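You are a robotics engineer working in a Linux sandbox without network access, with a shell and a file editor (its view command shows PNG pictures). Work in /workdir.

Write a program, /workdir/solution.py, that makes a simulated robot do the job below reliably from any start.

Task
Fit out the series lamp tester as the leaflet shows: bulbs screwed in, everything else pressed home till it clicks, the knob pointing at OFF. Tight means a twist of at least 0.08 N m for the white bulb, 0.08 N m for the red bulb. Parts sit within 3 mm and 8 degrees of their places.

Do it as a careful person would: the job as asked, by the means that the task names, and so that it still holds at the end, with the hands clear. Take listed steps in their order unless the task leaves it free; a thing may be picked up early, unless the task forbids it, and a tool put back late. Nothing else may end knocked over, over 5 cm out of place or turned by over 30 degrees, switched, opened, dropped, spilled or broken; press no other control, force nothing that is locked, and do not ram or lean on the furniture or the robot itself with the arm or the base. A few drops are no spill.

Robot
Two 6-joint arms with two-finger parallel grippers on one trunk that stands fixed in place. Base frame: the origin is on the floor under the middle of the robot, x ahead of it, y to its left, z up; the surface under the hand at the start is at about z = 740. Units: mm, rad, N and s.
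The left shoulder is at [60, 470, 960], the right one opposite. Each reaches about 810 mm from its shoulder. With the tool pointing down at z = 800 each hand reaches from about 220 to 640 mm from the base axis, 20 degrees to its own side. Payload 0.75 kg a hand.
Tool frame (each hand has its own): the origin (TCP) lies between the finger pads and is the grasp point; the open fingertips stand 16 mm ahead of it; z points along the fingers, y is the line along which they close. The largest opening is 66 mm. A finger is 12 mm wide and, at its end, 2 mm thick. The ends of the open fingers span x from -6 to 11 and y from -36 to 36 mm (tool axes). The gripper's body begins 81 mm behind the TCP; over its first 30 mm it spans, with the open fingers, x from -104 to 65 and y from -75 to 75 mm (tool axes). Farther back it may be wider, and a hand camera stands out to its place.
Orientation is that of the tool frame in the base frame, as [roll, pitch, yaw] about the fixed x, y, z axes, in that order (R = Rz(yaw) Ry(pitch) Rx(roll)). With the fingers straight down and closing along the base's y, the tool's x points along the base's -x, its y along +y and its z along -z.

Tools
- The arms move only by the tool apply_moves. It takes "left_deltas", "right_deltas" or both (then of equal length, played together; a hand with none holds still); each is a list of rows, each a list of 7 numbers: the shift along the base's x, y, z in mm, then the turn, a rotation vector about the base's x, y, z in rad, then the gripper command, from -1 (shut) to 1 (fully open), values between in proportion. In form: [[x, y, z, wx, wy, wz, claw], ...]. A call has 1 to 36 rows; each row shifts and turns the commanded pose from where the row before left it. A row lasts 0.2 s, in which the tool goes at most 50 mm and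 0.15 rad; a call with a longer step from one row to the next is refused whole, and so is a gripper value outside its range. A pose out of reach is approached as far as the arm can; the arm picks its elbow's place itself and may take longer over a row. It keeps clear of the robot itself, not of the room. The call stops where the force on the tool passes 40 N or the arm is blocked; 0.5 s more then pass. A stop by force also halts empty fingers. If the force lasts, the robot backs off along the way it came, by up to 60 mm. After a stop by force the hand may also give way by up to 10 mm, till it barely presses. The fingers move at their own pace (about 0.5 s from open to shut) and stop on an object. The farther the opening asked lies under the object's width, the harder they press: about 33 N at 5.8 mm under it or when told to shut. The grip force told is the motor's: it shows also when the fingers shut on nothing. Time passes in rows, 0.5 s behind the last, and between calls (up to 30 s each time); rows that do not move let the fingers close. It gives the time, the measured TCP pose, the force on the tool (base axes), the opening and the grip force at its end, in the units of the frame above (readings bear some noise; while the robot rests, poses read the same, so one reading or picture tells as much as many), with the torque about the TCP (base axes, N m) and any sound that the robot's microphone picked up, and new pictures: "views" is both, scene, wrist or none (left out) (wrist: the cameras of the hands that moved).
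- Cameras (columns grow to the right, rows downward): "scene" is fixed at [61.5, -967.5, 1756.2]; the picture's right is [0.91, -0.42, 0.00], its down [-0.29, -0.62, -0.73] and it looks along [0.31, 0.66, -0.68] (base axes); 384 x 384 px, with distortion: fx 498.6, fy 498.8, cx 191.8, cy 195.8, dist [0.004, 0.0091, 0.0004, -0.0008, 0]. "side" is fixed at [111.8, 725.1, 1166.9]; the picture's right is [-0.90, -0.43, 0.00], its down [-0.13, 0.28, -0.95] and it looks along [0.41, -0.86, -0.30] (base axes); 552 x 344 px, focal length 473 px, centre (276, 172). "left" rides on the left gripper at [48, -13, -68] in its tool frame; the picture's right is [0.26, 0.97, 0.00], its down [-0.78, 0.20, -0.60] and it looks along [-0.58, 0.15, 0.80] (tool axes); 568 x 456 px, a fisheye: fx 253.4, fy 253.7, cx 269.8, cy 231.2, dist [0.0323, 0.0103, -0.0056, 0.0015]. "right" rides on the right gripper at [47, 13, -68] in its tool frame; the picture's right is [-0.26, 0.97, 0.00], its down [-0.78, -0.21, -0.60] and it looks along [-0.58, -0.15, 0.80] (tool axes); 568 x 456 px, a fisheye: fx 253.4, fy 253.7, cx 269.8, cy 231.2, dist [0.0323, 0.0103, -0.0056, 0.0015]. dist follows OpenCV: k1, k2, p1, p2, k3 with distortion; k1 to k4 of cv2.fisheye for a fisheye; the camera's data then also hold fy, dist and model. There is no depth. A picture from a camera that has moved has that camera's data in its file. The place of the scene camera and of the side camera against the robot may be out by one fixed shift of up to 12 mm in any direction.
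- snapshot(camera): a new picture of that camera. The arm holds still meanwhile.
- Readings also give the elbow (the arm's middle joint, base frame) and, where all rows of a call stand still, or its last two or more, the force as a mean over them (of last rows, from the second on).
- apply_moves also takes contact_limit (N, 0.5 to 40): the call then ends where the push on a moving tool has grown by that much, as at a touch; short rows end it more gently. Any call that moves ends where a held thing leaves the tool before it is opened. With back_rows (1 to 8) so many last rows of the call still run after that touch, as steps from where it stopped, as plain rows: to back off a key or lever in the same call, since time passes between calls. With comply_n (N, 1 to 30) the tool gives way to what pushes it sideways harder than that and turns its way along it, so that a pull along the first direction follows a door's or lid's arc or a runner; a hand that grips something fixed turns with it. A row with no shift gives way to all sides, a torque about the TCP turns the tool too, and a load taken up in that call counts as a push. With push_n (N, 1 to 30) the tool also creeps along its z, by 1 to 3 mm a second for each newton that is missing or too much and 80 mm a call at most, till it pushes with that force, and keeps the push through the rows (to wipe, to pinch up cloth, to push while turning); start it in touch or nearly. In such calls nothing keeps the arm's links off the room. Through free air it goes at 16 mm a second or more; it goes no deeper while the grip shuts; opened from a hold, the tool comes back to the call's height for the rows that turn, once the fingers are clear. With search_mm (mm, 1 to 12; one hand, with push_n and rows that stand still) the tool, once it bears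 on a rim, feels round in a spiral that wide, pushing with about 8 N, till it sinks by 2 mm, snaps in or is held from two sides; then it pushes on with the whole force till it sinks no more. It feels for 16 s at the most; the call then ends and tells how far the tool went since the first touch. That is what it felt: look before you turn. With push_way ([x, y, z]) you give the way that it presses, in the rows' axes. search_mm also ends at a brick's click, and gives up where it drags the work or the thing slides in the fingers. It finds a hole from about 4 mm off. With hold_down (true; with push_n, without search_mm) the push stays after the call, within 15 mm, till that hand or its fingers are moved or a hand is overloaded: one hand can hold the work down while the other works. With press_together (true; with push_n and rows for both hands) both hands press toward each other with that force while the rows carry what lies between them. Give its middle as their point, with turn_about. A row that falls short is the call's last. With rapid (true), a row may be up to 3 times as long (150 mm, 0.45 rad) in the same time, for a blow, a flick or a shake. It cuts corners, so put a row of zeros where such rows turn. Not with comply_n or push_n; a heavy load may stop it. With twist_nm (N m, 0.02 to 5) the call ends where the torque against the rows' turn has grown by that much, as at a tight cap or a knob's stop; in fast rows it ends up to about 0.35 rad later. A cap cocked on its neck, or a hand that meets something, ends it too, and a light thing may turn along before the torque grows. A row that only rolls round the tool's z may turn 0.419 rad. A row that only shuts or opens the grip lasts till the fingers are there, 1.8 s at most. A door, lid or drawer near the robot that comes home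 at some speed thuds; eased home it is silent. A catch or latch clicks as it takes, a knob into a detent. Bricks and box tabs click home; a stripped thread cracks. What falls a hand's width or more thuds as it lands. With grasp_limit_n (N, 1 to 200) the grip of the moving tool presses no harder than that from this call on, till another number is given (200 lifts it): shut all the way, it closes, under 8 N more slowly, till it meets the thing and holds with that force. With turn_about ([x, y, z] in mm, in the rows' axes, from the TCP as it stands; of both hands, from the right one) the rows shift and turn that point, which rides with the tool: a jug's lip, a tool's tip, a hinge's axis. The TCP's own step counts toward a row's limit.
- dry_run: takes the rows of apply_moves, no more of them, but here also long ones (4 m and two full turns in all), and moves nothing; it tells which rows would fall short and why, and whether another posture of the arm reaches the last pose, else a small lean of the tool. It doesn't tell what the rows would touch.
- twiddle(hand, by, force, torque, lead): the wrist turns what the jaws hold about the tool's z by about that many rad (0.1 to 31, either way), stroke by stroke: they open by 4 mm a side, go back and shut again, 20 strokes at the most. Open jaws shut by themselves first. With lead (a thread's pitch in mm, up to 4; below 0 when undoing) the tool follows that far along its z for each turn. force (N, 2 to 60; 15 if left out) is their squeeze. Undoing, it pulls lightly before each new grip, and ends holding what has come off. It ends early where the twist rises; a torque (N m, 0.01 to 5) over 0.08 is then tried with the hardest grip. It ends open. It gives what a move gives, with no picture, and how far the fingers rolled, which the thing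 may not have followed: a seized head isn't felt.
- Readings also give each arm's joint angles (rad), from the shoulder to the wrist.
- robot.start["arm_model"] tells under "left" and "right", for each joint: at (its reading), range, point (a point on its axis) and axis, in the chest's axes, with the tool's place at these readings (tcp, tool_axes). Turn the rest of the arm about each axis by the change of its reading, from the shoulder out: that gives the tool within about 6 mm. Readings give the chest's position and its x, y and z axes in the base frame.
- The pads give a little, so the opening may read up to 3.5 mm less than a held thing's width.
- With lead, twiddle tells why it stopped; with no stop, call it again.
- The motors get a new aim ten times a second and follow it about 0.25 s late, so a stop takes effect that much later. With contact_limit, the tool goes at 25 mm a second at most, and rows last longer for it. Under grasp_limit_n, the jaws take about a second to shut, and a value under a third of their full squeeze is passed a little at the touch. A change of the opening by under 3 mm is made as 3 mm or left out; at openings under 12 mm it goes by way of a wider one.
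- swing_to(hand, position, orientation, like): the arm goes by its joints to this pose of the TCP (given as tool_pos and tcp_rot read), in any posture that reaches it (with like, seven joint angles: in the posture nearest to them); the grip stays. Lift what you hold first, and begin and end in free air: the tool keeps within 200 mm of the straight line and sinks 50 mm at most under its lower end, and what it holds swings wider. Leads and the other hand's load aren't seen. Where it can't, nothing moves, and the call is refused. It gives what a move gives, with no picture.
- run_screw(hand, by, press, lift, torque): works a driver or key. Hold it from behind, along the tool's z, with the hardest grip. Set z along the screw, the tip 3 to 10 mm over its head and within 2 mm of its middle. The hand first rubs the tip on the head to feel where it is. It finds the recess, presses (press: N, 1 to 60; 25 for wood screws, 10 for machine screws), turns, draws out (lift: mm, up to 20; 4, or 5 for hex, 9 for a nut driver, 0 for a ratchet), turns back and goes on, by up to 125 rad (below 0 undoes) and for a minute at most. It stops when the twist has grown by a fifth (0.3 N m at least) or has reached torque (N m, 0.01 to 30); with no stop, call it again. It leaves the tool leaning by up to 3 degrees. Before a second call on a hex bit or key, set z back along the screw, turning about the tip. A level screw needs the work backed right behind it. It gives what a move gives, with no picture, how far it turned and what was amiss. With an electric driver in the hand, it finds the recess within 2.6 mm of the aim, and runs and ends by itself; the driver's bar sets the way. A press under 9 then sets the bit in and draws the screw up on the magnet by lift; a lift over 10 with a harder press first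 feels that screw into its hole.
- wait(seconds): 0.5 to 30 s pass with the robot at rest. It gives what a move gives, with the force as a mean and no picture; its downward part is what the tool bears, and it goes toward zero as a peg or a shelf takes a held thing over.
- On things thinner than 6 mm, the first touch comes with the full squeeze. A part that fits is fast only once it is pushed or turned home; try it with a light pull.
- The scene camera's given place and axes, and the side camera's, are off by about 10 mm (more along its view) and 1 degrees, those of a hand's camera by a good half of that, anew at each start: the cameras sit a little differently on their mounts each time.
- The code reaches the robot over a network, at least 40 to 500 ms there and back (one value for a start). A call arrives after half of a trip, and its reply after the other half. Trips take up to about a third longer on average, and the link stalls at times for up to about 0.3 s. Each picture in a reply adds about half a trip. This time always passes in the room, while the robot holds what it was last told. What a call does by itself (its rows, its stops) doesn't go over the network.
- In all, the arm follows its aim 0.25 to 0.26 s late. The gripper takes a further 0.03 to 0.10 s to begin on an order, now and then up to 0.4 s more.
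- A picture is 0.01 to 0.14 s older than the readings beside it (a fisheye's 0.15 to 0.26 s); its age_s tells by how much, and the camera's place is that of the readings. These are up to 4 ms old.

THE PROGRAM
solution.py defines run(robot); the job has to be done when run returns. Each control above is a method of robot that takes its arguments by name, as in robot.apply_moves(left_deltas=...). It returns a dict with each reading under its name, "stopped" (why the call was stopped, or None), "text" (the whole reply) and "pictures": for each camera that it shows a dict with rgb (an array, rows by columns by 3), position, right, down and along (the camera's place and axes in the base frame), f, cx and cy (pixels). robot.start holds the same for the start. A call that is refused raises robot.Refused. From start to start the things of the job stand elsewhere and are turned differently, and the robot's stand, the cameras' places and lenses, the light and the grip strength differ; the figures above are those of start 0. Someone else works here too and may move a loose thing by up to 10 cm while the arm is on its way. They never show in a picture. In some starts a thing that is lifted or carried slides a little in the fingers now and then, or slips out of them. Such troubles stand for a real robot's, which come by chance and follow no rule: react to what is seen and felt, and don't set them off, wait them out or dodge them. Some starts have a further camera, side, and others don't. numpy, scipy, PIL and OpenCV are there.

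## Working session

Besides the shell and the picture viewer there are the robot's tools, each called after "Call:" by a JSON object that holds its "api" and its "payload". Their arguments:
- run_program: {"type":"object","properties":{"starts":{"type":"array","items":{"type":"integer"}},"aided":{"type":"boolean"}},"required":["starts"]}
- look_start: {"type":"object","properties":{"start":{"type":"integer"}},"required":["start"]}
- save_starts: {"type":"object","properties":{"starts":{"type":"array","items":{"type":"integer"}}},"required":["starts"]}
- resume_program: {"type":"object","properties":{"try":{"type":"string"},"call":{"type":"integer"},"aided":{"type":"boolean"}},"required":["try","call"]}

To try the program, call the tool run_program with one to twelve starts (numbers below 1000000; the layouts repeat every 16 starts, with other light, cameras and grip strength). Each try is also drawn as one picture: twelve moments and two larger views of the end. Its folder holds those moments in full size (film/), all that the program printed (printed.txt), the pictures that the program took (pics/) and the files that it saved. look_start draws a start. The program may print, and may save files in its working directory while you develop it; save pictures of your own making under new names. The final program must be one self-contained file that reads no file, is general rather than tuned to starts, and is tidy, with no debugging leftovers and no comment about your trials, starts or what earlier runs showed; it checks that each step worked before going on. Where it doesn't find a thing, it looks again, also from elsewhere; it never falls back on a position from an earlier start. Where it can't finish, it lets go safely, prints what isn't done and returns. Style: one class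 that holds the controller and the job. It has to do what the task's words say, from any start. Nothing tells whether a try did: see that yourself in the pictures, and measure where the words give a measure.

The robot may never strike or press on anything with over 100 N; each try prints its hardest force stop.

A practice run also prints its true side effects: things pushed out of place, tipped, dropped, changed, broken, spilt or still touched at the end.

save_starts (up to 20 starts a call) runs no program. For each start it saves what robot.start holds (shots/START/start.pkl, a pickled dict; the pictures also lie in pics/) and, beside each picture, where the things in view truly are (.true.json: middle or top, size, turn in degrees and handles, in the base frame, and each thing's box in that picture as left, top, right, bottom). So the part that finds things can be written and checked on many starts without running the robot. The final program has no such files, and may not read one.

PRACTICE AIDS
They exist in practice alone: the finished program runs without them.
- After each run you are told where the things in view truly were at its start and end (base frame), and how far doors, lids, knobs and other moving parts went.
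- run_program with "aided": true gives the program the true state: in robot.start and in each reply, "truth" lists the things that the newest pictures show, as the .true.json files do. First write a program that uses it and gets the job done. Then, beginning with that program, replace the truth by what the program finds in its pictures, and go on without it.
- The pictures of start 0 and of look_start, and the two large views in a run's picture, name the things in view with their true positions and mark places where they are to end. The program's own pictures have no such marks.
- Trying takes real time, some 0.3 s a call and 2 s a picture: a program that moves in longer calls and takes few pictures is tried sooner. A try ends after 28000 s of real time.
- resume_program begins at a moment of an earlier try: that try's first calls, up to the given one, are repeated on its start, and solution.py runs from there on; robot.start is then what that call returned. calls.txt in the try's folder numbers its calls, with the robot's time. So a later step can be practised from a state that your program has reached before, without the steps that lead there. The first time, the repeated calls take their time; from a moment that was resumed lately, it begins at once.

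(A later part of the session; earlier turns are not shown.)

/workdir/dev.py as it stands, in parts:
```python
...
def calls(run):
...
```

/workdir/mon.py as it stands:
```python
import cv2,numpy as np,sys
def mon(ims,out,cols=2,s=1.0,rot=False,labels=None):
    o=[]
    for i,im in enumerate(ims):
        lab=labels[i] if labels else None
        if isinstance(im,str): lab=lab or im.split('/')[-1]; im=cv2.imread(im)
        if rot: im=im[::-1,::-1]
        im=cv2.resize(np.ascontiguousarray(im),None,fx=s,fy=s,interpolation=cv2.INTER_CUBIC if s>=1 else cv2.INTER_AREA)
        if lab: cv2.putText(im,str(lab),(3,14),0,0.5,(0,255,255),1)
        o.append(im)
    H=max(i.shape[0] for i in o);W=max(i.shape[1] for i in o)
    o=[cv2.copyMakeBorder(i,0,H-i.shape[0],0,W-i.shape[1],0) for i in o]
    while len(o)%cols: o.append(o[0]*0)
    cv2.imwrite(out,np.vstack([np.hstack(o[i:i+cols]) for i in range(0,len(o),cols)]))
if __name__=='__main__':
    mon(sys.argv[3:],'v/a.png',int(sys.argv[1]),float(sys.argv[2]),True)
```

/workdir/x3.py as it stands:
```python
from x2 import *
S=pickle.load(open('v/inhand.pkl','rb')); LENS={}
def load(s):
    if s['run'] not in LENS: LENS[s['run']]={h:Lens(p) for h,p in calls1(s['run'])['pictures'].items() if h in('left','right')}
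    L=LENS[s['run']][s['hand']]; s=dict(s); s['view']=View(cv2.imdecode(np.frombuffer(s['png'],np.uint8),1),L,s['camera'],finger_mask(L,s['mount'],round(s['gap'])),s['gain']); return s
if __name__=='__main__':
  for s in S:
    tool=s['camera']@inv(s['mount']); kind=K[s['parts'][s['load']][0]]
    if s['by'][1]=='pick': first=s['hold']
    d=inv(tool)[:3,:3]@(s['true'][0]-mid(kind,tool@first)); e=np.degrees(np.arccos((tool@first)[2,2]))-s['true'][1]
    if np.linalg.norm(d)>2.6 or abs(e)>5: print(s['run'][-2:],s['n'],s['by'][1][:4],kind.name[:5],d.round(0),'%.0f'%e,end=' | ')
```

```bash
cd /workdir; cat lg.sh; cat dev.py | head -80; ls runs | tail -20; ls -la runs/024_start37 | head -40; cat x5.py x6.py
```

```text
#!/bin/bash
# lg.sh run [pattern]
grep -E "${2:-^==|inspected|plan|TROUBLE|confirm|Not done|Error|DONE|INCOMPL}" runs/$1/log.txt | sed -E 's/np.float64//g; s/\| F .*\] [0-9.]+ / /; s/ +/ /g; s/\[ /[/g' | cut -c1-${3:-150}
import glob,pickle,json,sys,os
open('/tmp/src_all.py','w').write(''.join(open(f).read() for f in sorted(glob.glob('/workdir/src/[a-z]_*.py')))+open('/workdir/tap.py').read()); exec(compile(open('/tmp/src_all.py').read(),'/tmp/src_all.py','exec'))
from mon import mon
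np.set_printoptions(suppress=True,linewidth=200,precision=2)
def campose(p):
    R=np.c_[p['right'],p['down'],p['along']]; U,_,V=np.linalg.svd(R); return pose(U@V,p['position'])
def toolpose(r,h): return pose(Rotation.from_euler('xyz',r[h+'_tcp_rot']).as_matrix(),r[h+'_tool_pos'])
def snaps(run): return [e for e in pickle.load(open(f'/workdir/runs/{run}/log.pkl','rb')) if e[0]=='snap']
def ortho(pic,T,z,x0,x1,y0,y1,s):
    L=Lens(pic); X,Y=np.meshgrid(np.arange(x1,x0,-1/s),np.arange(y1,y0,-1/s),indexing='ij')
    uv=L.project(apply(inv(T),np.stack([X,Y,X*0+z],-1))).astype(np.float32)
    return cv2.remap(pic['rgb'][...,::-1].copy(),uv[...,0],uv[...,1],cv2.INTER_CUBIC)
def calls(run):
    out=[]
    with open(f'/workdir/runs/{run}/calls.pkl','rb') as f:
        while True:
            try: e=pickle.load(f)
            except (EOFError,pickle.UnpicklingError): return out
            if e[2] and e[2].get('pictures'):
                for p in e[2]['pictures'].values(): p['rgb']=cv2.imdecode(np.frombuffer(p['rgb'],np.uint8),1)
            out.append(e)
class Done(BaseException): pass
class Replay:
    class Refused(Exception): pass
    def __init__(s,run,stop=10**9):
        s.c=[e for e in calls(run) if e[0]!='note']; s.start=s.c[0][2]; s.n=0; s.stop=stop
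    def note(s,*a): pass
    def __getattr__(s,name):
        def call(**kw):
            s.n+=1
            if s.n>=min(len(s.c),s.stop): raise Done()
            assert s.c[s.n][0]==name,(s.n,name,s.c[s.n][0]); return s.c[s.n][2]
        return call
def loadviews(run):
    lens={h:Lens(p) for h,p in calls1(run)['pictures'].items() if h in('left','right')}; V=[]
    for h,png,cam,f,gain,found in pickle.load(open(f'/workdir/runs/{run}/views.pkl','rb')):
        v=View(cv2.imdecode(np.frombuffer(png,np.uint8),1),lens[h],cam,np.unpackbits(f).reshape(456,568),gain); v.hand=h; v.found=found; V.append(v)
    return V
def calls1(run):
    e=pickle.load(open(f'/workdir/runs/{run}/calls.pkl','rb'))[2]
    for p in e['pictures'].values(): p['rgb']=cv2.imdecode(np.frombuffer(p['rgb'],np.uint8),1)
    return e
def draw(v,things,s=1,box=None,only=None):
    im=cv2.resize(np.clip(v.image/64,0,255).astype(np.uint8)[...,::-1],None,fx=s,fy=s,interpolation=cv2.INTER_CUBIC)
    for k in (range(len(things)) if only is None else only):
        e=v.edges([things[k]]+things[:k]+things[k+1:],2,3.0 if s<3 else 2.0)
        for u in e.uv: cv2.circle(im,tuple(int(round((c+.5)*s-.5)) for c in u),0 if s<3 else 1,(255,0,255),-1)
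    if box is not None:
        c,r=box; u,w=v.project(np.array(c,float)); im=cv2.getRectSubPix(im,(2*r*s,2*r*s),((u+.5)*s,(w+.5)*s))
    return im
def shots(run,by=None,lo=0,hi=10**9):
    """the snaps of a replayed run (rp.py)"""
    lens={h:Lens(p) for h,p in calls1(run)['pictures'].items() if h in('left','right')}
    with open(f'/workdir/runs/{run}/snaps.pkl','rb') as f:
        while True:
            try: s=pickle.load(f)
            except EOFError: return
            if lo<=s['n']<=hi and (by is None or by in s['by']):
                L=lens[s['hand']]; s['view']=View(cv2.imdecode(np.frombuffer(s['png'],np.uint8),1),L,s['camera'],finger_mask(L,s['mount'],round(s['gap'])),s['gain']); yield s
022_start10
022_start11
022_start12
022_start13
022_start14
022_start15
022_start8
022_start9
023_start16
023_start19
023_start20
023_start21
023_start24
023_start26
023_start27
023_start28
024_start32
024_start33
024_start37
024_start39
total 219740
drwxr-xr-x  4 agent agent     4096 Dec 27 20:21 .
drwxr-xr-x 66 agent agent     4096 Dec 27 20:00 ..
-rw-r--r--  1 agent agent 89191392 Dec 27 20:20 calls.pkl
-rw-r--r--  1 agent agent    22213 Jan  1  1970 calls.txt
drwxr-xr-x  2 agent agent     4096 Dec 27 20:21 film
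-rw-r--r--  1 agent agent  1253751 Jan  1  1970 film.png
-rw-r--r--  1 agent agent    37923 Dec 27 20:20 log.txt
drwxr-xr-x  2 agent agent    20480 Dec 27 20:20 pics
-rw-r--r--  1 agent agent      328 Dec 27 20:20 printed.txt
-rw-r--r--  1 agent agent 81952394 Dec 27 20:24 snaps.pkl
-rw-r--r--  1 agent agent   115415 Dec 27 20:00 solution.py
-rw-r--r--  1 agent agent  4427794 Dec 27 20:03 state_115.pkl
-rw-r--r--  1 agent agent  4423566 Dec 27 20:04 state_150.pkl
-rw-r--r--  1 agent agent  4412362 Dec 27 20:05 state_202.pkl
-rw-r--r--  1 agent agent  4402420 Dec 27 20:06 state_241.pkl
-rw-r--r--  1 agent agent  4430823 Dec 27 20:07 state_321.pkl
-rw-r--r--  1 agent agent  4427751 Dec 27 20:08 state_378.pkl
-rw-r--r--  1 agent agent  4400479 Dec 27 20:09 state_414.pkl
-rw-r--r--  1 agent agent  4354025 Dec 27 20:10 state_464.pkl
-rw-r--r--  1 agent agent  4318765 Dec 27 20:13 state_582.pkl
-rw-r--r--  1 agent agent  4293419 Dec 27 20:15 state_659.pkl
-rw-r--r--  1 agent agent  4260226 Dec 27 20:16 state_702.pkl
-rw-r--r--  1 agent agent  4196519 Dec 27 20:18 state_826.pkl
from x3 import *
import time
rng=np.random.default_rng(int(sys.argv[1])); out=[]; t0=time.process_time()
for s in S[int(sys.argv[1])::2]:
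    if s['n'] in(86,88) and s['run'][-2:]=='32': continue
    s=load(s); v,part,P,tool,oth=inhand(s); kind=part.kind
    axes=np.kron(np.eye(2),tool[:3,:3]); prior=axes@weights(np.array([1,.7,1])*1,np.array([.02,.02,.02]))@axes.T
    ref,_=fine_pose([v],kind,s['ref'],oth,(6,3),prior,2); H=inv(tool)@ref
    for mode in (0,1,2):
        a=rng.uniform(0,6.28); d=np.array([np.cos(a),0,np.sin(a)])*(0.8,3.5,8)[mode]; t=rng.choice([-1,1])*(0.02,rng.uniform(0,0.15),rng.uniform(0,0.5))[mode]
        h=shifted(turned_about(H,PADS,t*EY),d); F=held_poses(v,kind,tool,h,oth,1.0)
        foot=kind.foot*EZ
        out.append((s['run'][-2:],s['n'],kind.name[:5],mode,np.array([(sc,np.linalg.norm(apply(T,foot)-apply(ref,foot)),abs(difference(inv(tool)@T,H)[4]),np.linalg.norm(difference(inv(tool)@T,h)[:3]),abs(difference(inv(tool)@T,h)[4])) for T,sc in F])))
pickle.dump(out,open('/tmp/x5_%s.pkl'%sys.argv[1],'wb')); print((time.process_time()-t0)/len(out))
import pickle,numpy as np
O=sum((pickle.load(open('/tmp/x5_%d.pkl'%i,'rb')) for i in (0,1)),[])
for a,b,c in ((1,0,0),(1.1,0.02,0),(1.2,0.02,0),(1.1,0.02,0.01),(1.1,0.02,0.02),(1.2,0.03,0.01),(1.3,0.05,0.01),(9,9,0)):
    bad=[[],[],[]]
    for run,n,k,mode,R in O:
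        sc=R[:,0]/(1+c*(R[:,3]+25*R[:,4])); sc[0]=R[0,0]*a+b; i=sc.argmax()
        if R[i,1]>2.5 or R[i,2]>0.15: bad[mode].append('%s#%d %s %.0f/%.0f'%(run,n,k,R[i,1],57*R[i,2]))
    print(a,b,c,[len(x) for x in bad],len(O)//3,bad[0][:5])
    if (a,c)==(1.1,0.01): keep=bad
print(keep[1][:14]); print(keep[2][:14]); print('reachable',[sum(((R[:,1]<2.5)&(R[:,2]<0.15)).any() for *_,m,R in O if m==mode) for mode in range(3)])
```

```bash
cd /workdir; grep -n -B7 -A3 TROUBLE runs/024_start37/log.txt | cut -c1-210
```

```text
81-#235 t567 push 18 15.90 [1.49 0.1  0.  ] 0.00 | F [ 0.4 -0.2 18.4] 0.0  snap
82-#241 t578 confirm 0.39 0.62 0.57 0.36 0.61 (err [ 0.  0. -0.] tilt 1/0) | F [-5.6 -2.1 -0. ] 0.0  
83-checkpoint 241
84-== link [-47. -45.] MB 320 cpu 43
85-#245 t591 inspected [('link', np.float64(0.4))] (err [-0. -0. -0.] tilt 97/93) | F [ 3.9  2.1 -1.9] 0.0  
86-#245 t591 plan link 1.95 right [ 0.36  0.55 -0.75]  [True] | F [ 3.9  2.1 -1.9] 0.0  
87-#247 t597 before the grip [ 0.   -0.01 -0.    0.    0.   -0.  ] 0.00 -0.97 0.63 | F [ 2.2  0.1 -2.2] 45.6  
88:#247 t597 TROUBLE it is no longer where it was | F [ 2.2  0.1 -2.2] 45.6  
89-#251 t606 inspected [('link', 0.0)]  | F [-3.1 -2.   0.7] 45.6  
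90-#253 t610 inspected [('link', 0.0)]  | F [-4.  -0.1  0.9] 45.6  
91-#255 t618 inspected [('link', 0.0)]  | F [0.4 0.3 1.1] 45.6  
92-#265 t642 inspected [('link', np.float64(0.61))] (err [-1. -1.  0.] tilt 91/90) | F [ 0.6  0.5 -1.9] 45.6  
93-#265 t642 plan link 2.46 right [-0.18  0.52 -0.83] skew [True, False] | F [ 0.6  0.5 -1.9] 45.6  
94-#267 t651 before the grip [ 0.14 -0.06 -0.11  0.    0.   -0.  ] 0.60 0.73 0.37 | F [ 2.6  1.1 -1.6] 45.6  
95-#270 t656 at the grip [0.97 0.43 0.56] 0.01 | F [-1.6 -0.2  1.7] 45.6  
96-#271 t657 gap 38.10 33 | F [-2.4 -1.2  3.5] 38.1  
97:#272 t659 TROUBLE the fingers did not close on it | F [-2.2 -0.8  2. ] 51.2  
98-#277 t671 inspected [('link', np.float64(0.51))] (err [-1. -1.  1.] tilt 89/90) | F [-2.  -2.2  0.5] 51.2  
99-#277 t671 plan link 2.44 right [-0.19  0.49 -0.85] skew [True, False] | F [-2.  -2.2  0.5] 51.2  
100-#279 t678 before the grip [ 0.47  0.11 -0.16  0.01 -0.    0.  ] 0.58 0.70 0.43 | F [ 2.8  0.8 -2.2] 46.1  
--
222-#494 t1188 wiggled [-0.27 -2.7  13.21] | F [-2.6  1.6  3.4] 33.3  
223-#495 t1196 wiggled [-0.28 -5.27 12.49] | F [ 2.3 -3.7  4.5] 33.3  
224-#498 t1199 in hand [-0.26 -0.17 -0.05  0.01 -0.01  0.  ] 0.14 or [-5.91 -0.08 -7.75 -0.02 -0.41 -0.01] 0.17 0.61 (err [ 0. -9. -2.] tilt 1/25) | F [-0.3  0.1 -2.5] 33.3  
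225-#501 t1204 touch [ 1.94 -3.4  13.56] | F [ 4.2 -4.8  7.9] 33.3  
226-#502 t1212 wiggled [ 0.   -3.73 12.77] | F [-2.7  1.2  5.2] 33.3  
227-#503 t1220 wiggled [ 0.24 -5.72 12.27] | F [ 4.7 -6.7  5.7] 33.3  
228-#504 t1228 wiggled [ 0.2  -5.38 12.24] | F [ 2.9 -4.3  6.1] 33.3  
229:#505 t1229 TROUBLE it didn't find its socket | F [ 2.4 -3.6  2.1] 33.3  
230-#509 t1241 in hand [ 0.06 -0.04 -0.02  0.   -0.02  0.  ] 0.03 or [0.23 0.25 0.58 0.02 0.01 0.01] 0.02 0.41 (err [ -1.  -0. -10.] tilt 86/109) | F [ 0.1 -0.3  0.4] 33.3  
231-#511 t1245 set down [-190.    -75.     19.34] [-0.23  1.86 -4.32] | F [-2.3  4.3  2.5] 33.3  
232-#519 t1266 inspected [('green capacitor', np.float64(0.2))] (err [-1.  0. -1.] tilt 89/90) | F [-1.4 -4.7  0.5] 0.0  
--
283-#608 t1509 wiggled [ 1.07 -1.68 16.52] | F [-0.   1.4  7.7] 28.2  
284-#609 t1517 wiggled [ 0.56 -0.93 16.03] | F [0.2 0.4 6.1] 28.2  
285-#612 t1520 in hand [ 1.13 -0.01  0.24  0.    0.02  0.  ] 0.18 or [ 2.08 -0.01  0.94 -0.   -0.01  0.01] 0.21 0.36 (err [-6.  1.  0.] tilt 2/19) | F [ 1.4 -3.6 -4.1] 28.2  
286-#614 t1524 touch [ 0.77 -0.78 14.68] | F [-5.2  6.9  7.3] 28.2  
287-#615 t1532 wiggled [ 2.93 -2.2  15.19] | F [0.5 0.  5. ] 28.2  
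288-#616 t1540 wiggled [ 3.04 -3.03 15.55] | F [-0.6  1.5  6.8] 28.2  
289-#617 t1548 wiggled [ 2.37 -2.6  15.41] | F [ 0.6 -0.9  4.6] 28.2  
290:#618 t1549 TROUBLE it didn't find its socket | F [-2.   2.5  0.9] 28.2  
291-#621 t1557 in hand [ 1.05 -0.2   0.22  0.    0.03  0.  ] 0.18 or [ 0.6  -0.16  5.99  0.    0.07  0.  ] 0.34 0.52 (err [-0.  1.  6.] tilt 93/72) | F [-0.8  1.7  0.7] 28.2  
292-#623 t1561 set down [-190.     75.     15.53] [2.73 1.84 1.36] | F [-1.5  5.6  6.7] 28.2  
293-#630 t1573 inspected [('blue capacitor', np.float64(0.55))] (err [ 1.  0. -0.] tilt 90/90) | F [-5.4  4.8  0.8] 54.2  
```

```bash
cd /workdir; sed -n 25,75p runs/024_start39/log.txt | cut -c1-200
```

```text
checkpoint 118
== knob [ -55. -118.] MB 279 cpu 17
#122 t286 inspected [('knob', np.float64(0.53)), ('link', np.float64(0.08))] (err [ 0.  0. -0.] tilt 4/0 yaw -79/-82) | F [ 5.6  3.8 -1.8] 0.0  
#122 t286 plan knob 1.21 right [ 0.06 -0.05 -1.  ]  [True] | F [ 5.6  3.8 -1.8] 0.0  
#124 t291 before the grip [ 0.22 -0.27 -0.22 -0.   -0.   -0.01] 0.53 0.75 0.59 | F [ 4.3  2.2 -1.6] 43.9  
#126 t295 at the grip [-0.1   0.18 -0.23] 0.01 | F [-3.7 -1.3  1.3] 43.9  
#127 t296 gap 29.70 31 | F [-2.5 -0.7  1.1] 29.7  
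#129 t299 in hand [ 2.03 -2.04  0.2   0.   -0.01  0.03] 0.40 or [-3.53 -0.2  12.27 -0.   -0.11  0.  ] 0.07 0.57 (err [-0.  0. -2.] tilt 4/0 yaw -82/-83) | F [ 0.1  0.1 -2.7] 29.7  
#131 t303 in hand [-0.08  0.22  0.17  0.   -0.    0.  ] 0.19 or [-5.71 -1.3  10.32 -0.02  0.   -0.01] 0.35 0.58 (err [-0.  0.  3.] tilt 1/8 yaw 0/-1) | F [-5.4 -4.3 -0.4] 29.7  
#133 t305 in hand [ 0.11 -0.01  0.05 -0.    0.    0.  ] 0.33 or [-3.17 -0.94  4.1  -0.01  0.02 -0.01] 0.26 0.58 (err [-6. -0. -7.] tilt 0/8 yaw 0/-1) | F [-5.7 -3.8  0.2] 29.7  
#134 t308 touch [ 2.67  0.4  10.42] | F [0.5 0.4 1.2] 29.7  
#135 t316 wiggled [-0.06  0.87  5.73] | F [0.8 0.2 1.9] 29.7  
#136 t317 push 7 3 [0.46 0.24 5.42] 0.01 | F [-6.6 -5.4 10.6] 29.7  
#137 t319 push 11 4.60 [0.66 0.34 5.42] 0.01 | F [-6.6 -5.5 11.8] 29.7  
#138 t321 push 15 6.80 [1.75 0.68 4.51] 0.01 | F [-3.  -2.8 14. ] 29.7  
#139 t322 eased [1.74 1.62 4.72] | F [3.2 2.7 1.6] 29.7  
#141 t326 press with right [ 0.  0. -1.] 0.00 4.72 | F [ 0.2  0.7 -2.8] 54.5  
#146 t337 tip on [ 1.2  -0.59  1.89] 0.01 | F [ 0.2 -0.2  1.3] 0.0  
#147 t339 push 10 6 [-1.43 -1.58 -5.16] 0.01 | F [-3.4 -2.8  3.6] 0.0  
#148 t341 push 14 16.40 [-1.34 -1.55 -5.37] 0.01 | F [ 0.4 -0.4 16.8] 0.0  
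#149 t343 push 18 17.40 [-1.27 -1.59 -5.45] 0.01 | F [-2.8 -2.3 17.2] 0.0  
#150 t345 push 22 22.00 [-1.23 -1.58 -5.46] 0.01 | F [ 0.2 -0.2 22.1] 0.0  
#151 t347 rocked [-1.21 -1.62 -5.55] 0.01 | F [-0.4 -0.4 22.8] 0.0  
#152 t349 push 26 24.80 [-1.22 -1.59 -5.56] 0.01 | F [-1.1 -1.1 24.5] 0.0  
#153 t352 rocked [-1.22 -1.59 -5.56] 0.01 | F [-0.9 -0.6 24.2] 0.0  
#154 t354 push 30 29.30 [-1.25 -1.59 -5.55] 0.01 | F [-2.1 -1.4 27. ] 0.0  
#155 t357 rocked [-1.13 -1.64 -5.65] 0.01 | F [ 0.7  0.8 30.2] 0.0  
#156 t358 push 33 30.70 [-1.13 -1.64 -5.65] 0.01 | F [-0.7 -1.  30.8] 0.0  
#157 t361 rocked [-1.13 -1.54 -5.65] 0.01 | F [ 1.3  0.8 31.6] 0.0  
#159 t365 press with right [ 0.  0. -1.] 0.00 4.72 | F [-0.5 -0.1 -2.8] 0.0  
#163 t370 tip on [0.68 0.4  0.67] 0.00 | F [0.6 0.7 0.9] 0.0  
#164 t372 push 10 6 [-1.43 -1.29 -5.39] 0.01 | F [1.  0.4 7. ] 0.0  
#165 t374 push 14 11.80 [-1.43 -1.29 -5.49] 0.01 | F [-2.2 -1.5 12. ] 0.0  
#166 t376 push 18 16.80 [-1.4  -1.25 -5.51] 0.01 | F [-0.2 -0.3 17. ] 0.0  
#167 t377 push 22 21.80 [-1.4  -1.35 -5.61] 0.01 | F [-2.6 -1.6 21.4] 0.0  
#168 t380 rocked [-1.3  -1.33 -5.58] 0.01 | F [-2.1 -0.8 22.4] 0.0  
#169 t382 push 26 25.70 [-1.3  -1.33 -5.68] 0.01 | F [-0.9 -1.1 27. ] 0.0  
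#170 t385 rocked [-1.29 -1.34 -5.69] 0.01 | F [-3.2 -2.5 25.8] 0.0  
#171 t387 push 30 30.10 [-1.19 -1.34 -5.79] 0.01 | F [ 2.  1. 32.] 0.0  
#172 t390 rocked [-1.29 -1.34 -5.69] 0.01 | F [-2.1 -1.  28.7] 0.0  
#173 t392 push 33 35.60 [-0.25 -2.93 -5.19] 0.01 | F [ 3.7  2.3 39. ] 0.0 stopped in row 5 (right hand): the force on the tool passed its limit  
#175 t394 TROUBLE it doesn't click home | F [ 5.3  3.8 -1. ] 0.0  
#179 t402 inspected [('knob', 0.0), ('link', 0.0)]  | F [-4.7 -1.4  0.3] 0.0  
#181 t410 inspected [('knob', 0.0), ('link', 0.0)]  | F [ 4.4  0.9 -2.5] 0.0  
#184 t420 inspected [('knob', 0.0), ('link', 0.0)]  | F [-2.5 -5.   1.2] 0.0  
#194 t443 inspected [('knob', np.float64(0.49)), ('link', np.float64(0.04))] (err [-1.  0. -0.] tilt 177/180 yaw 127/10) | F [-6.  -4.6 -0.6] 0.0  
#194 t443 plan knob 5.64 right [ 0.58 -0.41 -0.71] skew [False, False] | F [-6.  -4.6 -0.6] 0.0  
#196 t449 before the grip [ 0.28 -0.17  0.12  0.   -0.01 -0.  ] 0.36 0.85 0.44 | F [-0.1 -0.4  1. ] 44.4  
#199 t454 at the grip [ 0.72 -0.17  0.77] 0.00 | F [-4.5 -4.2  1.8] 44.2  
#200 t456 gap 30.10 31 | F [-4.1 -3.   3. ] 30.1  
#202 t458 in hand [-0.68  0.84  0.43  0.04  0.01 -0.04] 0.42 or [-1.91  0.71  3.12  0.02 -0.03 -0.02] 0.40 0.45 (err [ 0. -0. -0.] tilt 175/175 yaw 137/10) | F [ 5.1  6.1 -2. ] 30.1  
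```

```bash
cd /workdir; cat > y1.py <<'E'
import sys,pickle,numpy as np
run=sys.argv[1]; last=None; n=-1
with open(f'runs/{run}/calls.pkl','rb') as f:
    while True:
        try: e=pickle.load(f)
        except EOFError: break
        if e[0]=='note': continue
        n+=1
        if e[2].get('stopped'): print('#',n,'stopped',e[2]['stopped'][:100])
        for t in e[2].get('truth') or []:
            if t['name']=='series lamp tester':
                v=np.r_[t['centre'][:2],t['yaw']]
                if last is None or np.abs(v-last).max()>0.9: print('#',n,'tester',v); last=v
E
for r in 32 33 37 39; do echo $r; python3 y1.py 024_start$r; done
```

```text
32
# 0 tester [560. -65. -90.]
# 480 tester [561. -65. -90.]
# 529 tester [560. -65. -90.]
# 539 tester [560. -66. -90.]
# 646 stopped stopped in row 4 (right hand): the torque grew by the amount asked; the commanded pose is now the me
# 683 tester [559. -66. -90.]
# 780 stopped stopped in row 3 (left hand): the torque grew by the amount asked; the commanded pose is now the mea
33
# 0 tester [510.  85. -90.]
# 525 tester [509.  85. -90.]
# 779 tester [509.  84. -90.]
# 796 tester [509.  85. -90.]
# 797 stopped stopped in row 20 (left hand): the torque grew by the amount asked; the commanded pose is now the me
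# 797 tester [509.  84. -90.]
# 827 tester [509.  85. -90.]
# 847 tester [508.  85. -90.]
# 864 stopped stopped in row 30 (left hand): the torque grew by the amount asked; the commanded pose is now the me
37
# 0 tester [510. -65. -90.]
# 302 tester [511. -65. -90.]
# 395 tester [511. -64. -90.]
# 552 tester [512. -64. -90.]
# 563 tester [512. -65. -90.]
# 576 stopped stopped in row 6 (left hand): the force on the tool passed its limit at 40 N (the readings are from 
# 813 stopped stopped in row 7 (right hand): the torque grew by the amount asked; the commanded pose is now the me
# 885 tester [511. -64. -89.]
# 900 tester [510. -64. -89.]
# 925 stopped stopped in row 3 (left hand): the torque grew by the amount asked; the commanded pose is now the mea
# 931 tester [510. -63. -89.]
# 932 tester [509. -63. -89.]
39
# 0 tester [560. -15. -90.]
# 173 stopped stopped in row 5 (right hand): the force on the tool passed its limit at 40 N (the readings are from
# 280 tester [561. -15. -90.]
# 292 tester [561. -14. -90.]
# 589 stopped stopped in row 7 (left hand): the held thing left the tool; the commanded pose is now the measured o
# 623 tester [560. -14. -90.]
# 629 tester [560. -13. -90.]
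# 635 tester [560. -13. -89.]
# 650 tester [559. -13. -89.]
# 676 tester [558. -12. -89.]
# 703 stopped stopped in row 3 (left hand): the torque grew by the amount asked; the commanded pose is now the mea
# 745 tester [557. -11. -88.]
# 751 tester [556. -11. -88.]
# 776 tester [555. -10. -87.]
# 796 tester [554. -10. -87.]
# 817 stopped stopped in row 14 (left hand): the torque grew by the amount asked; the commanded pose is now the me
```

```bash
cd /workdir; awk '/== red bulb/,0' runs/024_start39/log.txt | cut -c1-175 | sed -E 's/ +/ /g; s/\[ /[/g'
```

```text
== red bulb [52. 40.] MB 279 cpu 54
#577 t1251 inspected [('red bulb', np.float64(0.11))] (err [-3. 9. -10.] tilt 27/78) | F [0.4 -0.4 -2.3] 0.0 
#579 t1260 inspected [('red bulb', np.float64(0.26))] (err [0. 1. -1.] tilt 78/78) | F [0.9 -0.1 1.5] 0.0 
#579 t1260 plan red bulb 1.38 left [-0.1 -0.31 -0.95] [True] | F [0.9 -0.1 1.5] 0.0 
#581 t1268 before the grip [0.55 -0.77 -0.12 0.01 0. -0.01] 0.45 0.73 0.44 | F [0.6 0.1 0.9] 57.5 
#587 t1277 at the grip [0.32 0.81 -0.35] 0.00 | F [-3.9 0.3 1. ] 57.5 
#588 t1279 gap 42.80 45 | F [-3.5 0.4 1.1] 42.8 
#589 t1282 TROUBLE it slipped out of the fingers | F [1.8 -0.2 -2.2] 0.0 stopped in row 7 (left hand): the held thing left the tool; the comman 
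#593 t1288 inspected [('red bulb', np.float64(0.49))] (err [1. 1. -1.] tilt 79/78) | F [0.2 -0.1 1.4] 0.0 
#593 t1288 plan red bulb 1.60 left [-0.08 -0.34 -0.94] [True] | F [0.2 -0.1 1.4] 0.0 
#595 t1294 before the grip [0.29 -0.52 -0.12 0.01 0. -0. ] 0.52 0.70 0.46 | F [-4. 0.6 0.7] 58.2 
#598 t1299 at the grip [1.15 -0.45 0. ] 0.01 | F [0.7 -0.3 1.5] 58.2 
#599 t1301 gap 42.10 45 | F [-2.2 0.3 3. ] 42.1 
#601 t1303 in hand [1.46 -0.54 -0.12 0. -0. 0. ] 0.25 or [-7.69 -0.64 8.23 0. 0.48 -0. ] 0.09 0.42 (err [1. 1. -0.] tilt 78/78) | F [0.9 -0.3 -2.2] 42.1 
#603 t1312 in hand [-0.07 -0.25 0.35 0. 0. 0. ] 0.43 or [-9.73 0.4 9.04 -0. 0.6 0. ] 0.17 0.53 (err [0. 0. -1.] tilt 0/1) | F [-5.8 3.6 0.8] 42.1 
#605 t1314 in hand [0. -0.03 0.07 -0. 0. -0. ] 0.41 or [-9.94 0.36 8.99 -0. 0.48 0. ] 0.17 0.48 (err [0. -0. -1.] tilt 0/1) | F [1.2 -0.5 1.5] 42.1 
#607 t1318 touch [-0.62 0.12 5.48] | F [0.5 -0.4 1.2] 42.1 
#608 t1320 push 7 3 [1.91 0.25 -0.09] 0.01 | F [3.5 -2. 3. ] 42.1 
#609 t1321 eased [1.1 0.28 0.11] | F [3. -1. -2.3] 42.1 
#611 t1324 strokes left 12 [0.74 -0.08 -0.67] | F [-0.6 -1.1 -2.3] 66.0 
#614 t1332 bulb at [0.72 0.18 0.18] 0.62 0.55 (err [1. 0. -1.] tilt 0/0) | F [1. -0.9 1.6] 59.1 
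#616 t1340 turned [-0.37 1.73 -4.44] 0.02 | F [-7.5 4.4 -2.3] 43.0 
#619 t1345 bulb at [0.77 0.25 -0.5 ] 0.61 0.57 (err [1. 0. -1.] tilt 0/0) | F [-5.2 6.2 1.1] 59.1 
#623 t1355 turned [-0.92 2.12 -6.7 ] 0.02 | F [-6.9 2.5 -5.7] 41.9 
#626 t1360 bulb at [0.44 0.46 -1.23] 0.63 0.58 (err [0. -1. -1.] tilt 0/0) | F [-5.3 6. 0.9] 58.9 
#629 t1368 turned [-0.88 0.85 -3.15] 0.01 | F [-4.7 1.5 -2. ] 42.1 
#632 t1374 bulb at [0.32 0.58 -1.78] 0.61 0.56 (err [0. 1. -1.] tilt 0/0) | F [-5.2 6.5 1.1] 59.1 
#635 t1382 turned [-0.32 -0.02 -1.25] 0.02 | F [-3.7 1. 0.3] 43.0 
#638 t1387 bulb at [0.61 0. -2.42] 0.59 0.54 (err [1. 1. -0.] tilt 0/0) | F [-4.2 5.4 1. ] 58.9 
#640 t1394 turned [0.25 0.14 0.38] 0.02 | F [-5.2 1.3 0.8] 43.7 
#643 t1400 bulb at [0.73 0.05 -3.2 ] 0.61 0.53 (err [1. 1. -1.] tilt 0/0) | F [-5.2 6.1 1.2] 58.7 
#645 t1406 turned [0.79 -0.39 0.59] 0.02 | F [-4.1 0.8 -0.6] 43.0 
#648 t1412 bulb at [0.85 -0.14 -3.97] 0.61 0.52 (err [1. 1. -1.] tilt 0/0) | F [-4.8 5.9 1. ] 59.1 
#650 t1419 turned [0.41 0.26 -0.29] 0.01 | F [-4. 0.3 -0.3] 42.6 
#653 t1424 bulb at [0.63 0.08 -4.58] 0.62 0.51 (err [-0. -0. -0.] tilt 0/0) | F [-5.2 6.2 1.4] 58.7 
#655 t1431 turned [0.54 0.25 1.29] 0.02 | F [-3.9 1.3 1. ] 42.8 
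#658 t1436 bulb at [0.71 0.01 -5.34] 0.63 0.52 (err [-0. -0. -1.] tilt 0/0) | F [-5.4 6.3 1.4] 58.9 
#660 t1444 turned [0.34 0.01 -1.25] 0.02 | F [-5.9 3. 0.3] 43.2 
#663 t1449 bulb at [0.71 0.18 -5.94] 0.66 0.52 (err [-0. 0. -1.] tilt 0/0) | F [-5.1 6. 1.3] 59.3 
#666 t1458 turned [0.44 0.36 -0.61] 0.01 | F [-2.5 -0.5 0.1] 43.5 
#669 t1463 bulb at [0.49 0.46 -6.58] 0.63 0.53 (err [1. 0. -0.] tilt 0/0) | F [-5. 6.2 1.2] 59.3 
#671 t1470 turned [0.65 -0.92 1.73] 0.02 | F [-3.1 0.5 -1.4] 42.8 
#674 t1476 bulb at [0.44 0.24 -7.2 ] 0.65 0.52 (err [1. 0. -1.] tilt 0/0) | F [-5.1 6.4 1.2] 58.7 
#676 t1483 turned [-0.19 0.31 -1.53] 0.02 | F [-2.3 0.9 -2.3] 42.8 
#679 t1488 bulb at [0.33 0.46 -7.93] 0.62 0.51 (err [-0. 0. -1.] tilt 0/0) | F [-5.2 6. 0.9] 58.7 
#681 t1496 turned [0.28 -0.12 -1.02] 0.02 | F [-4.4 1. -0.5] 43.2 
#684 t1501 bulb at [0.42 0.46 -8.74] 0.62 0.51 (err [-0. 0. -0.] tilt 0/0) | F [-4.9 6. 1.4] 59.3 
#686 t1508 turned [0.61 0.23 -0.83] 0.02 | F [-5.9 2.9 0.2] 43.5 
#689 t1513 bulb at [0.53 0.41 -9.31] 0.62 0.52 (err [-0. 0. -1.] tilt 0/0) | F [-3.3 4.4 1.4] 59.3 
#691 t1520 turned [0.46 -0.26 1.33] 0.02 | F [-4.3 2.4 -0.1] 42.8 
#694 t1526 bulb at [0.39 0.26 -10.12] 0.63 0.50 (err [1. 0. -1.] tilt 0/0) | F [-5. 6.2 1.1] 58.7 
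#698 t1536 turned [-0.07 1.6 -0.39] 0.01 | F [-5.4 1.7 0.5] 42.6 
#701 t1541 bulb at [0.76 0.15 -10.62] 0.60 0.49 (err [1. 0. -0.] tilt 0/0) | F [-5.1 6.1 1.1] 58.7 
#703 t1546 turned [-1.03 0.77 -0.4 ] 0.89 | F [0.9 1.3 -0.2] 42.8 stopped in row 3 (left hand): the torque grew by the amount asked; the 
#706 t1550 bulb at [0.73 -0.01 -10.63] 0.62 0.47 (err [1. -0. -0.] tilt 0/0) | F [-5. 5.9 1.4] 58.7 
#710 t1558 turned [1.87 -0.62 2.92] 0.01 | F [6.8 -6.9 -1.2] 43.2 
#717 t1573 confirm 1.40 0.47 1.56 0.40 0.73 (err [0. 0. 0.] tilt 2/0) | F [-8.3 2.8 1.2] 59.3 
checkpoint 717
== white bulb [52. 115.] MB 279 cpu 59
#721 t1580 inspected [('white bulb', np.float64(0.89))] (err [-1. 0. 1.] tilt 2/0) | F [8.8 -5.9 -0.2] 59.3 
#721 t1580 plan white bulb 1.15 left [0.26 -0.45 -0.85] [True] | F [8.8 -5.9 -0.2] 59.3 
#723 t1586 before the grip [0.24 -0.27 0.54 -0. -0. 0. ] 0.87 0.92 0.45 | F [0.4 -1. 1.5] 59.3 
#725 t1590 at the grip [-0.51 -0.93 -0.43] 0.01 | F [0.5 -0.1 1.4] 59.3 
#726 t1591 gap 42.80 45 | F [-0.9 -0.1 1.9] 42.8 
#728 t1593 in hand [0.7 0.4 -0.19 -0. 0. -0. ] 0.58 or [-3.1 -0.18 11.46 0.01 -0.65 0.01] 0.18 0.48 (err [-2. -0. 1.] tilt 1/1) | F [1. -0.2 -3. ] 42.8 
#730 t1597 in hand [-0.03 -0.05 -0.03 0. 0. -0. ] 0.20 or [-3.07 0.51 10.14 -0.01 0.45 -0. ] 0.10 0.39 (err [-1. -1. 1.] tilt 0/2) | F [-5.2 2.6 0. ] 42.8 
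#732 t1599 in hand [-0.04 0.06 0.12 -0. 0. -0. ] 0.21 or [-1.94 0.59 6.7 -0. 0.48 -0. ] 0.12 0.41 (err [-1. -1. 0.] tilt 0/2) | F [1.1 -0.4 1.4] 42.8 
#733 t1602 touch [0.25 -0.11 6.6 ] | F [1.7 -1.8 2.4] 42.8 
#734 t1610 wiggled [-1.34 0.33 1.67] | F [-0.3 -0.1 1.5] 42.6 
#735 t1612 push 7 3 [0.5 -0.52 1.39] 0.01 | F [0.5 0.5 9.6] 42.6 
#736 t1613 eased [-1.03 -0.08 1.69] | F [-0.6 -0.2 1.1] 42.6 
#738 t1616 strokes left 16 [0.57 0.12 -0.81] | F [0.9 -0.2 -3.1] 65.5 
#741 t1624 bulb at [-0.73 -0.03 0.95] 0.31 0.45 (err [0. -0. 0.] tilt 0/0) | F [1.1 -0.8 1.9] 58.7 
#745 t1635 turned [-1.78 -1.11 -1.87] 0.01 | F [-6.4 3.5 -1.5] 42.6 
#748 t1641 bulb at [-1.31 0.22 -0.07] 0.35 0.43 (err [-2. 1. 0.] tilt 0/0) | F [-5.9 5.9 0.3] 59.3 
#751 t1650 turned [-2.94 0.47 -6.47] 0.02 | F [-8.6 3.5 -5.1] 41.6 
#754 t1656 bulb at [-2.68 0.83 -0.68] 0.34 0.29 (err [-4. 0. 1.] tilt 1/0) | F [-5.8 5.9 0.6] 58.7 
#757 t1665 turned [-3.7 -1.68 -4.12] 0.01 | F [-8.5 3.3 -3.8] 42.1 
#760 t1671 bulb at [-0.2 0.45 -0.8 ] 0.08 0.29 (err [1. 0. 1.] tilt 0/0) | F [-6.1 5.8 0.6] 59.1 
#760 t1671 TROUBLE it doesn't go down its thread | F [-6.1 5.8 0.6] 59.1 
#765 t1682 inspected [('white bulb', np.float64(0.27))] (err [-2. 1. 1.] tilt 2/0) | F [-1.8 0.3 1. ] 59.1 
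#767 t1689 inspected [('white bulb', np.float64(0.16))] (err [-1. -0. 1.] tilt 4/0) | F [3.8 -5.1 -1.5] 59.1 
#769 t1697 inspected [('white bulb', np.float64(0.17))] (err [-1. -0. 1.] tilt 4/0) | F [3.2 -2.5 -2.7] 59.1 
#769 t1697 strokes left 16 [0.57 0.12 -0.81] | F [3.2 -2.5 -2.7] 59.1 
#772 t1707 bulb at [-0.76 0.13 -2.16] 0.35 0.42 (err [0. -0. 0.] tilt 0/0) | F [1.6 -1.3 1.1] 59.1 
#776 t1718 turned [-1.22 -2.87 1.35] 0.01 | F [-6.9 2.6 0.1] 42.8 
#779 t1724 bulb at [-1.86 0.35 -2.96] 0.33 0.37 (err [-3. 1. -1.] tilt 0/0) | F [-5.7 5.6 0.5] 58.7 
#781 t1732 turned [-1.05 -1.44 -2.09] 0.01 | F [-6.3 1.8 -0.3] 42.6 
#784 t1737 bulb at [-1.39 0.15 -4.18] 0.37 0.40 (err [-3. 1. -1.] tilt 0/0) | F [-5.9 5.5 0.7] 59.6 
#786 t1745 turned [-0.16 -1.47 0.23] 0.02 | F [-4.7 0.6 0.7] 43.0 
#789 t1751 bulb at [-1.1 -0.14 -4.88] 0.36 0.40 (err [-2. 0. -1.] tilt 0/0) | F [-5.4 5.1 0.5] 58.9 
#791 t1759 turned [-0.24 0.06 -1.74] 0.02 | F [-6.3 1.7 -0.8] 43.2 
#794 t1765 bulb at [-0.84 -0.24 -5.99] 0.37 0.39 (err [-2. 0. -1.] tilt 0/0) | F [-5.4 5.7 0.8] 59.1 
#796 t1772 turned [-0.42 -0.11 -0.31] 0.02 | F [-3.6 0.4 0.6] 43.2 
#799 t1778 bulb at [-1.02 -0.08 -7.02] 0.39 0.39 (err [-2. 0. -1.] tilt 0/0) | F [-6. 5.4 0.8] 59.3 
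#801 t1786 turned [0.05 -0.38 -1.96] 0.02 | F [-6.1 2.4 -1.5] 43.2 
#804 t1792 bulb at [-0.77 -0.21 -7.87] 0.39 0.41 (err [-2. 0. -1.] tilt 0/0) | F [-6. 5.6 0.5] 59.3 
#806 t1800 turned [-0.2 2.27 -1.37] 0.01 | F [-7.3 2.8 -0.6] 43.7 
#809 t1806 bulb at [-0.62 -0.32 -8.84] 0.40 0.39 (err [-2. 0. -1.] tilt 0/0) | F [-5.6 5.6 1. ] 58.7 
#812 t1815 turned [0.31 0.78 -2.12] 0.01 | F [-4.7 2.2 -2.1] 43.5 
#815 t1821 bulb at [-0.66 0.06 -9.91] 0.40 0.40 (err [-2. -0. -1.] tilt 0/0) | F [-5.8 5.7 0.6] 59.3 
#817 t1828 turned [1.05 0.51 0.01] 0.26 | F [1.1 1.1 4.2] 43.5 stopped in row 14 (left hand): the torque grew by the amount asked; th 
#820 t1834 bulb at [-0.4 -0.33 -10.46] 0.41 0.39 (err [-2. 0. -0.] tilt 0/0) | F [-5.4 5.6 0.6] 59.3 
#822 t1840 turned [-0.3 -0.21 -0.94] 0.01 | F [7.3 -6.8 -2.3] 43.0 
#829 t1853 confirm 1.49 1.07 1.71 0.30 0.70 (err [-1. -1. 1.] tilt 2/0) | F [-4.3 1.8 0.1] 58.9 
DONE MB 279 cpu 66 t 1859.1
```

```bash
cd /workdir; cat > y2.py <<'E'
import sys,pickle,numpy as np
run=sys.argv[1]; last=None; n=-1; name=sys.argv[2]
with open(f'runs/{run}/calls.pkl','rb') as f:
    while True:
        try: e=pickle.load(f)
        except EOFError: break
        if e[0]=='note': continue
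        n+=1
        for t in e[2].get('truth') or []:
            if t['name']==name:
                v=np.r_[t['centre'],t['yaw'],t['tilt']]
                if last is None or np.abs(v-last).max()>0.9 or e[2].get('heard') and n<260: 
                    if v[2]<812 and v[2]>795: print('#',n,v,e[2].get('heard',''),end='; ')
                    last=v
print()
E
for r in 32 33 37 39; do echo $r; python3 y2.py 024_start$r "regulator knob"; done; grep -h -A0 "confirm" runs/024_start3*/log.txt | grep yaw | cut -c1-120; cat runs/024_start37/printed.txt
```

```text
32
# 130 [ 500. -359.  802. -144.    1.] ; # 136 [ 505. -183.  811.  -88.    2.] ; # 137 [ 505. -183.  803.  -88.    2.] ; # 139 [ 505. -183.  802.  -89.    2.] ; # 140 [ 505. -183.  803.  -88.    2.] ; # 141 [ 505. -183.  803.  -88.    0.] ; # 149 [ 505. -183.  802.  -88.    0.] snap; # 188 [ 505. -183.  802.  -88.    0.] snap; # 228 [ 505. -183.  802.  -88.    0.] snap; # 483 [ 506. -183.  802.  -88.    0.] snap; # 529 [ 505. -183.  802.  -88.    0.] ; # 545 [ 505. -184.  802.  -88.    0.] ; # 603 [ 504. -184.  802.  -88.    0.] ; # 621 [ 505. -184.  802.  -88.    0.] ; # 622 [ 504. -184.  802.  -88.    0.] ; 
33
# 135 [ 419. -268.  802.  -63.    0.] ; # 142 [455. -34. 810. -88.   4.] ; # 143 [455. -33. 803. -88.   4.] ; # 144 [455. -33. 803. -87.   1.] ; # 145 [455. -33. 802. -87.   1.] ; # 146 [455. -33. 803. -87.   1.] ; # 147 [455. -33. 803. -87.   0.] ; # 156 [455. -33. 802. -87.   0.] snap; # 197 [455. -33. 802. -87.   0.] snap; # 241 [455. -33. 802. -87.   0.] snap; # 525 [453. -33. 802. -87.   0.] ; 
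37
# 163 [ 446. -439.  801.  149.   25.] ; # 179 [ 456. -182.  807.  -88.    6.] ; # 180 [ 455. -182.  805.  -87.    6.] ; # 181 [ 456. -182.  804.  -87.    6.] ; # 182 [ 456. -182.  804.  -88.    6.] ; # 183 [ 456. -182.  804.  -87.    6.] ; # 184 [ 455. -183.  803.  -87.    0.] ; # 193 [ 456. -182.  803.  -87.    0.] ; # 195 [ 456. -183.  803.  -87.    1.] ; # 196 [ 455. -183.  802.  -87.    0.] snap; # 235 [ 455. -183.  802.  -87.    0.] snap; # 301 [ 456. -183.  802.  -87.    0.] ; # 397 [ 456. -182.  802.  -87.    0.] ; # 446 [ 457. -182.  802.  -87.    0.] ; # 560 [ 457. -183.  802.  -87.    0.] ; # 652 [ 458. -183.  802.  -87.    0.] snap; # 885 [ 457. -183.  802.  -86.    0.] ; # 932 [ 457. -182.  802.  -86.    0.] ; 
39
# 128 [ 499. -320.  802. -173.    0.] ; # 129 [ 499. -320.  803. -173.    0.] ; # 140 [ 555. -129.  798.  -80.  180.] ; # 200 [ 556. -128.  800.  -80.  175.] ; # 219 [ 369. -207.  800.  179.   89.] ; # 247 [ 505. -133.  810.  -87.    2.] ; # 248 [ 505. -133.  803.  -87.    2.] ; # 249 [ 505. -133.  802.  -87.    2.] ; # 250 [ 505. -133.  802.  -86.    0.] snap; # 279 [ 506. -133.  802.  -86.    0.] ; # 314 [ 506. -132.  802.  -86.    0.] ; # 342 [ 506. -133.  802.  -86.    0.] ; # 343 [ 506. -132.  802.  -86.    0.] ; # 635 [ 506. -132.  802.  -85.    0.] ; # 666 [ 506. -131.  802.  -85.    0.] ; # 734 [ 505. -131.  802.  -85.    0.] ; # 745 [ 505. -131.  802.  -84.    0.] ; # 776 [ 505. -130.  802.  -84.    0.] ; # 791 [ 505. -130.  802.  -83.    0.] ; 
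#155 t299 confirm 0.53 0.87 4.08 0.60 0.78 (err [-0.  0. -1.] tilt 4/0 yaw 2/2) | F [-4.3 -0.9  0.6] 0.0  
#162 t301 confirm 0.34 0.68 4.23 0.47 0.70 (err [ 0.  0. -1.] tilt 2/0 yaw 4/3) | F [0.3 0.4 1.2] 0.0  
#202 t492 confirm 0.52 0.75 5.07 0.48 0.72 (err [-0. -0. -1.] tilt 4/0 yaw 3/3) | F [-4.2 -0.4  0.7] 0.0  
#257 t584 confirm 0.82 0.99 3.81 0.52 0.73 (err [ 0.  0. -1.] tilt 3/0 yaw 2/4) | F [-7.8 -2.   0.9] 55.0  
#247 t597 TROUBLE it is no longer where it was | F [ 2.2  0.1 -2.2] 45.6  
#272 t659 TROUBLE the fingers did not close on it | F [-2.2 -0.8  2. ] 51.2  
#505 t1229 TROUBLE it didn't find its socket | F [ 2.4 -3.6  2.1] 33.3  
#618 t1549 TROUBLE it didn't find its socket | F [-2.   2.5  0.9] 28.2  
DONE MB 320 cpu 93 t 2267.6
```

```bash
cd /workdir; for r in 32 33 37 39; do grep -h "yaw" runs/024_start$r/log.txt | grep "in hand" | sed -E 's/in hand.*\(err/(err/; s/\| F.*//' | tr '\n' ' '; echo; done; python3 - <<'E'
import json
d=json.load(open('/workdir/shots/0/pics/000_scene.true.json')) if __import__('os').path.exists('/workdir/shots/0/pics/000_scene.true.json') else None
import glob
print(glob.glob('/workdir/shots/0/*')[:10])
if d: 
    for t in (d if isinstance(d,list) else d.get('things',d)): print(str(t)[:250])
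E
```

```text
#131 t262 (err [ 0. -1. -2.] tilt 2/1 yaw -53/-54)  #133 t265 (err [ 1.  0. -2.] tilt 1/2 yaw 0/2)  #135 t267 (err [ 1.  0. -2.] tilt 1/2 yaw 1/2)  
#136 t265 (err [-1. -0. -2.] tilt 4/0 yaw 26/27)  #138 t268 (err [-0.  1. -1.] tilt 0/4 yaw 0/2)  #140 t270 (err [-0.  1. -2.] tilt 0/4 yaw -0/1)  
#164 t396 (err [-1.  0. -0.] tilt 25/25 yaw -125/-121)  #167 t407 (err [-0.  0. -1.] tilt 1/3 yaw 0/0)  #169 t409 (err [-0. -0. -1.] tilt 1/4 yaw 0/0)  #176 t438 (err [ 0.  0. -2.] tilt 1/1 yaw -0/1)  
#129 t299 (err [-0.  0. -2.] tilt 4/0 yaw -82/-83)  #131 t303 (err [-0.  0.  3.] tilt 1/8 yaw 0/-1)  #133 t305 (err [-6. -0. -7.] tilt 0/8 yaw 0/-1)  #202 t458 (err [ 0. -0. -0.] tilt 175/175 yaw 137/10)  #204 t465 (err [-1. -1. -1.] tilt 90/91 yaw 135/-89)  #220 t496 (err [-2.  1.  1.] tilt 90/89 yaw 179/-91)  #222 t502 (err [-1.  2.  0.] tilt 1/1 yaw 90/92)  #238 t533 (err [ 1. -0. -1.] tilt 5/0 yaw 90/92)  #240 t538 (err [ 0. -1. -2.] tilt 1/5 yaw 0/2)  #242 t540 (err [-0. -1. -1.] tilt 0/5 yaw -0/2)  
['/workdir/shots/0/start.pkl', '/workdir/shots/0/pics']
{'name': 'white bulb', 'centre': [590.0, 219.0, 769.0], 'size': [45.0, 45.0, 74.0], 'yaw': 25.0, 'tilt': 78, 'foot_top_z': [735.0, 802.0], 'box': [162, 139, 185, 153]}
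{'name': 'red bulb', 'centre': [674.0, 241.0, 768.0], 'size': [45.0, 45.0, 74.0], 'yaw': 176.0, 'tilt': 78, 'foot_top_z': [733.0, 802.0], 'box': [184, 130, 205, 143]}
{'name': 'china fuse carrier', 'centre': [670.0, -437.0, 757.0], 'size': [22.0, 56.0, 34.0], 'yaw': -90.0, 'tilt': 103, 'foot_top_z': [740.0, 775.0], 'box': [303, 281, 328, 296]}
{'name': 'china fuse carrier', 'centre': [630.0, -365.0, 768.0], 'size': [22.0, 56.0, 34.0], 'yaw': -90.0, 'tilt': 0, 'foot_top_z': [751.0, 785.0], 'box': [274, 260, 297, 278]}
{'name': 'yellow test capacitor', 'centre': [476.0, 186.0, 762.0], 'size': [25.0, 25.0, 52.0], 'yaw': -76.0, 'tilt': 90, 'foot_top_z': [748.0, 775.0], 'box': [136, 157, 154, 170]}
{'name': 'blue test capacitor', 'centre': [415.0, 66.0, 760.0], 'size': [30.0, 30.0, 52.0], 'yaw': 128.0, 'tilt': 101, 'foot_top_z': [738.0, 781.0], 'box': [131, 187, 151, 200]}
{'name': 'green test capacitor', 'centre': [389.0, 131.0, 757.0], 'size': [35.0, 35.0, 52.0], 'yaw': 4.0, 'tilt': 90, 'foot_top_z': [740.0, 775.0], 'box': [115, 175, 135, 191]}
{'name': 'black shorting link', 'centre': [625.0, -310.0, 768.0], 'size': [33.0, 13.0, 38.0], 'yaw': 12.0, 'tilt': 0, 'foot_top_z': [749.0, 787.0], 'box': [265, 247, 278, 262]}
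{'name': 'black shorting link', 'centre': [444.0, -431.0, 753.0], 'size': [33.0, 13.0, 38.0], 'yaw': -1.0, 'tilt': 113, 'foot_top_z': [740.0, 767.0], 'box': [225, 313, 242, 332]}
{'name': 'black shorting link', 'centre': [598.0, -407.0, 755.0], 'size': [33.0, 13.0, 38.0], 'yaw': 175.0, 'tilt': 90, 'foot_top_z': [749.0, 762.0], 'box': [274, 282, 291, 298]}
{'name': 'regulator knob', 'centre': [501.0, -359.0, 758.0], 'size': [32.0, 31.0, 19.0], 'yaw': -144.0, 'tilt': 0, 'foot_top_z': [749.0, 768.0], 'box': [232, 282, 246, 297]}
{'name': 'orange neon lens', 'centre': [526.0, -438.0, 748.0], 'size': [18.0, 18.0, 17.0], 'yaw': 96.0, 'tilt': 0, 'foot_top_z': [740.0, 757.0], 'box': [260, 308, 269, 315]}
{'name': 'series lamp tester', 'centre': [560.0, -65.0, 782.0], 'size': [332.0, 212.0, 67.0], 'yaw': -90.0, 'tilt': 0, 'foot_top_z': [749.0, 816.0], 'box': [148, 156, 269, 260]}
{'name': 'tester job board', 'centre': [560.0, -65.0, 753.0], 'size': [720.0, 250.0, 27.0], 'yaw': -90.0, 'tilt': 0, 'foot_top_z': [740.0, 767.0], 'box': [121, 134, 316, 322]}
```

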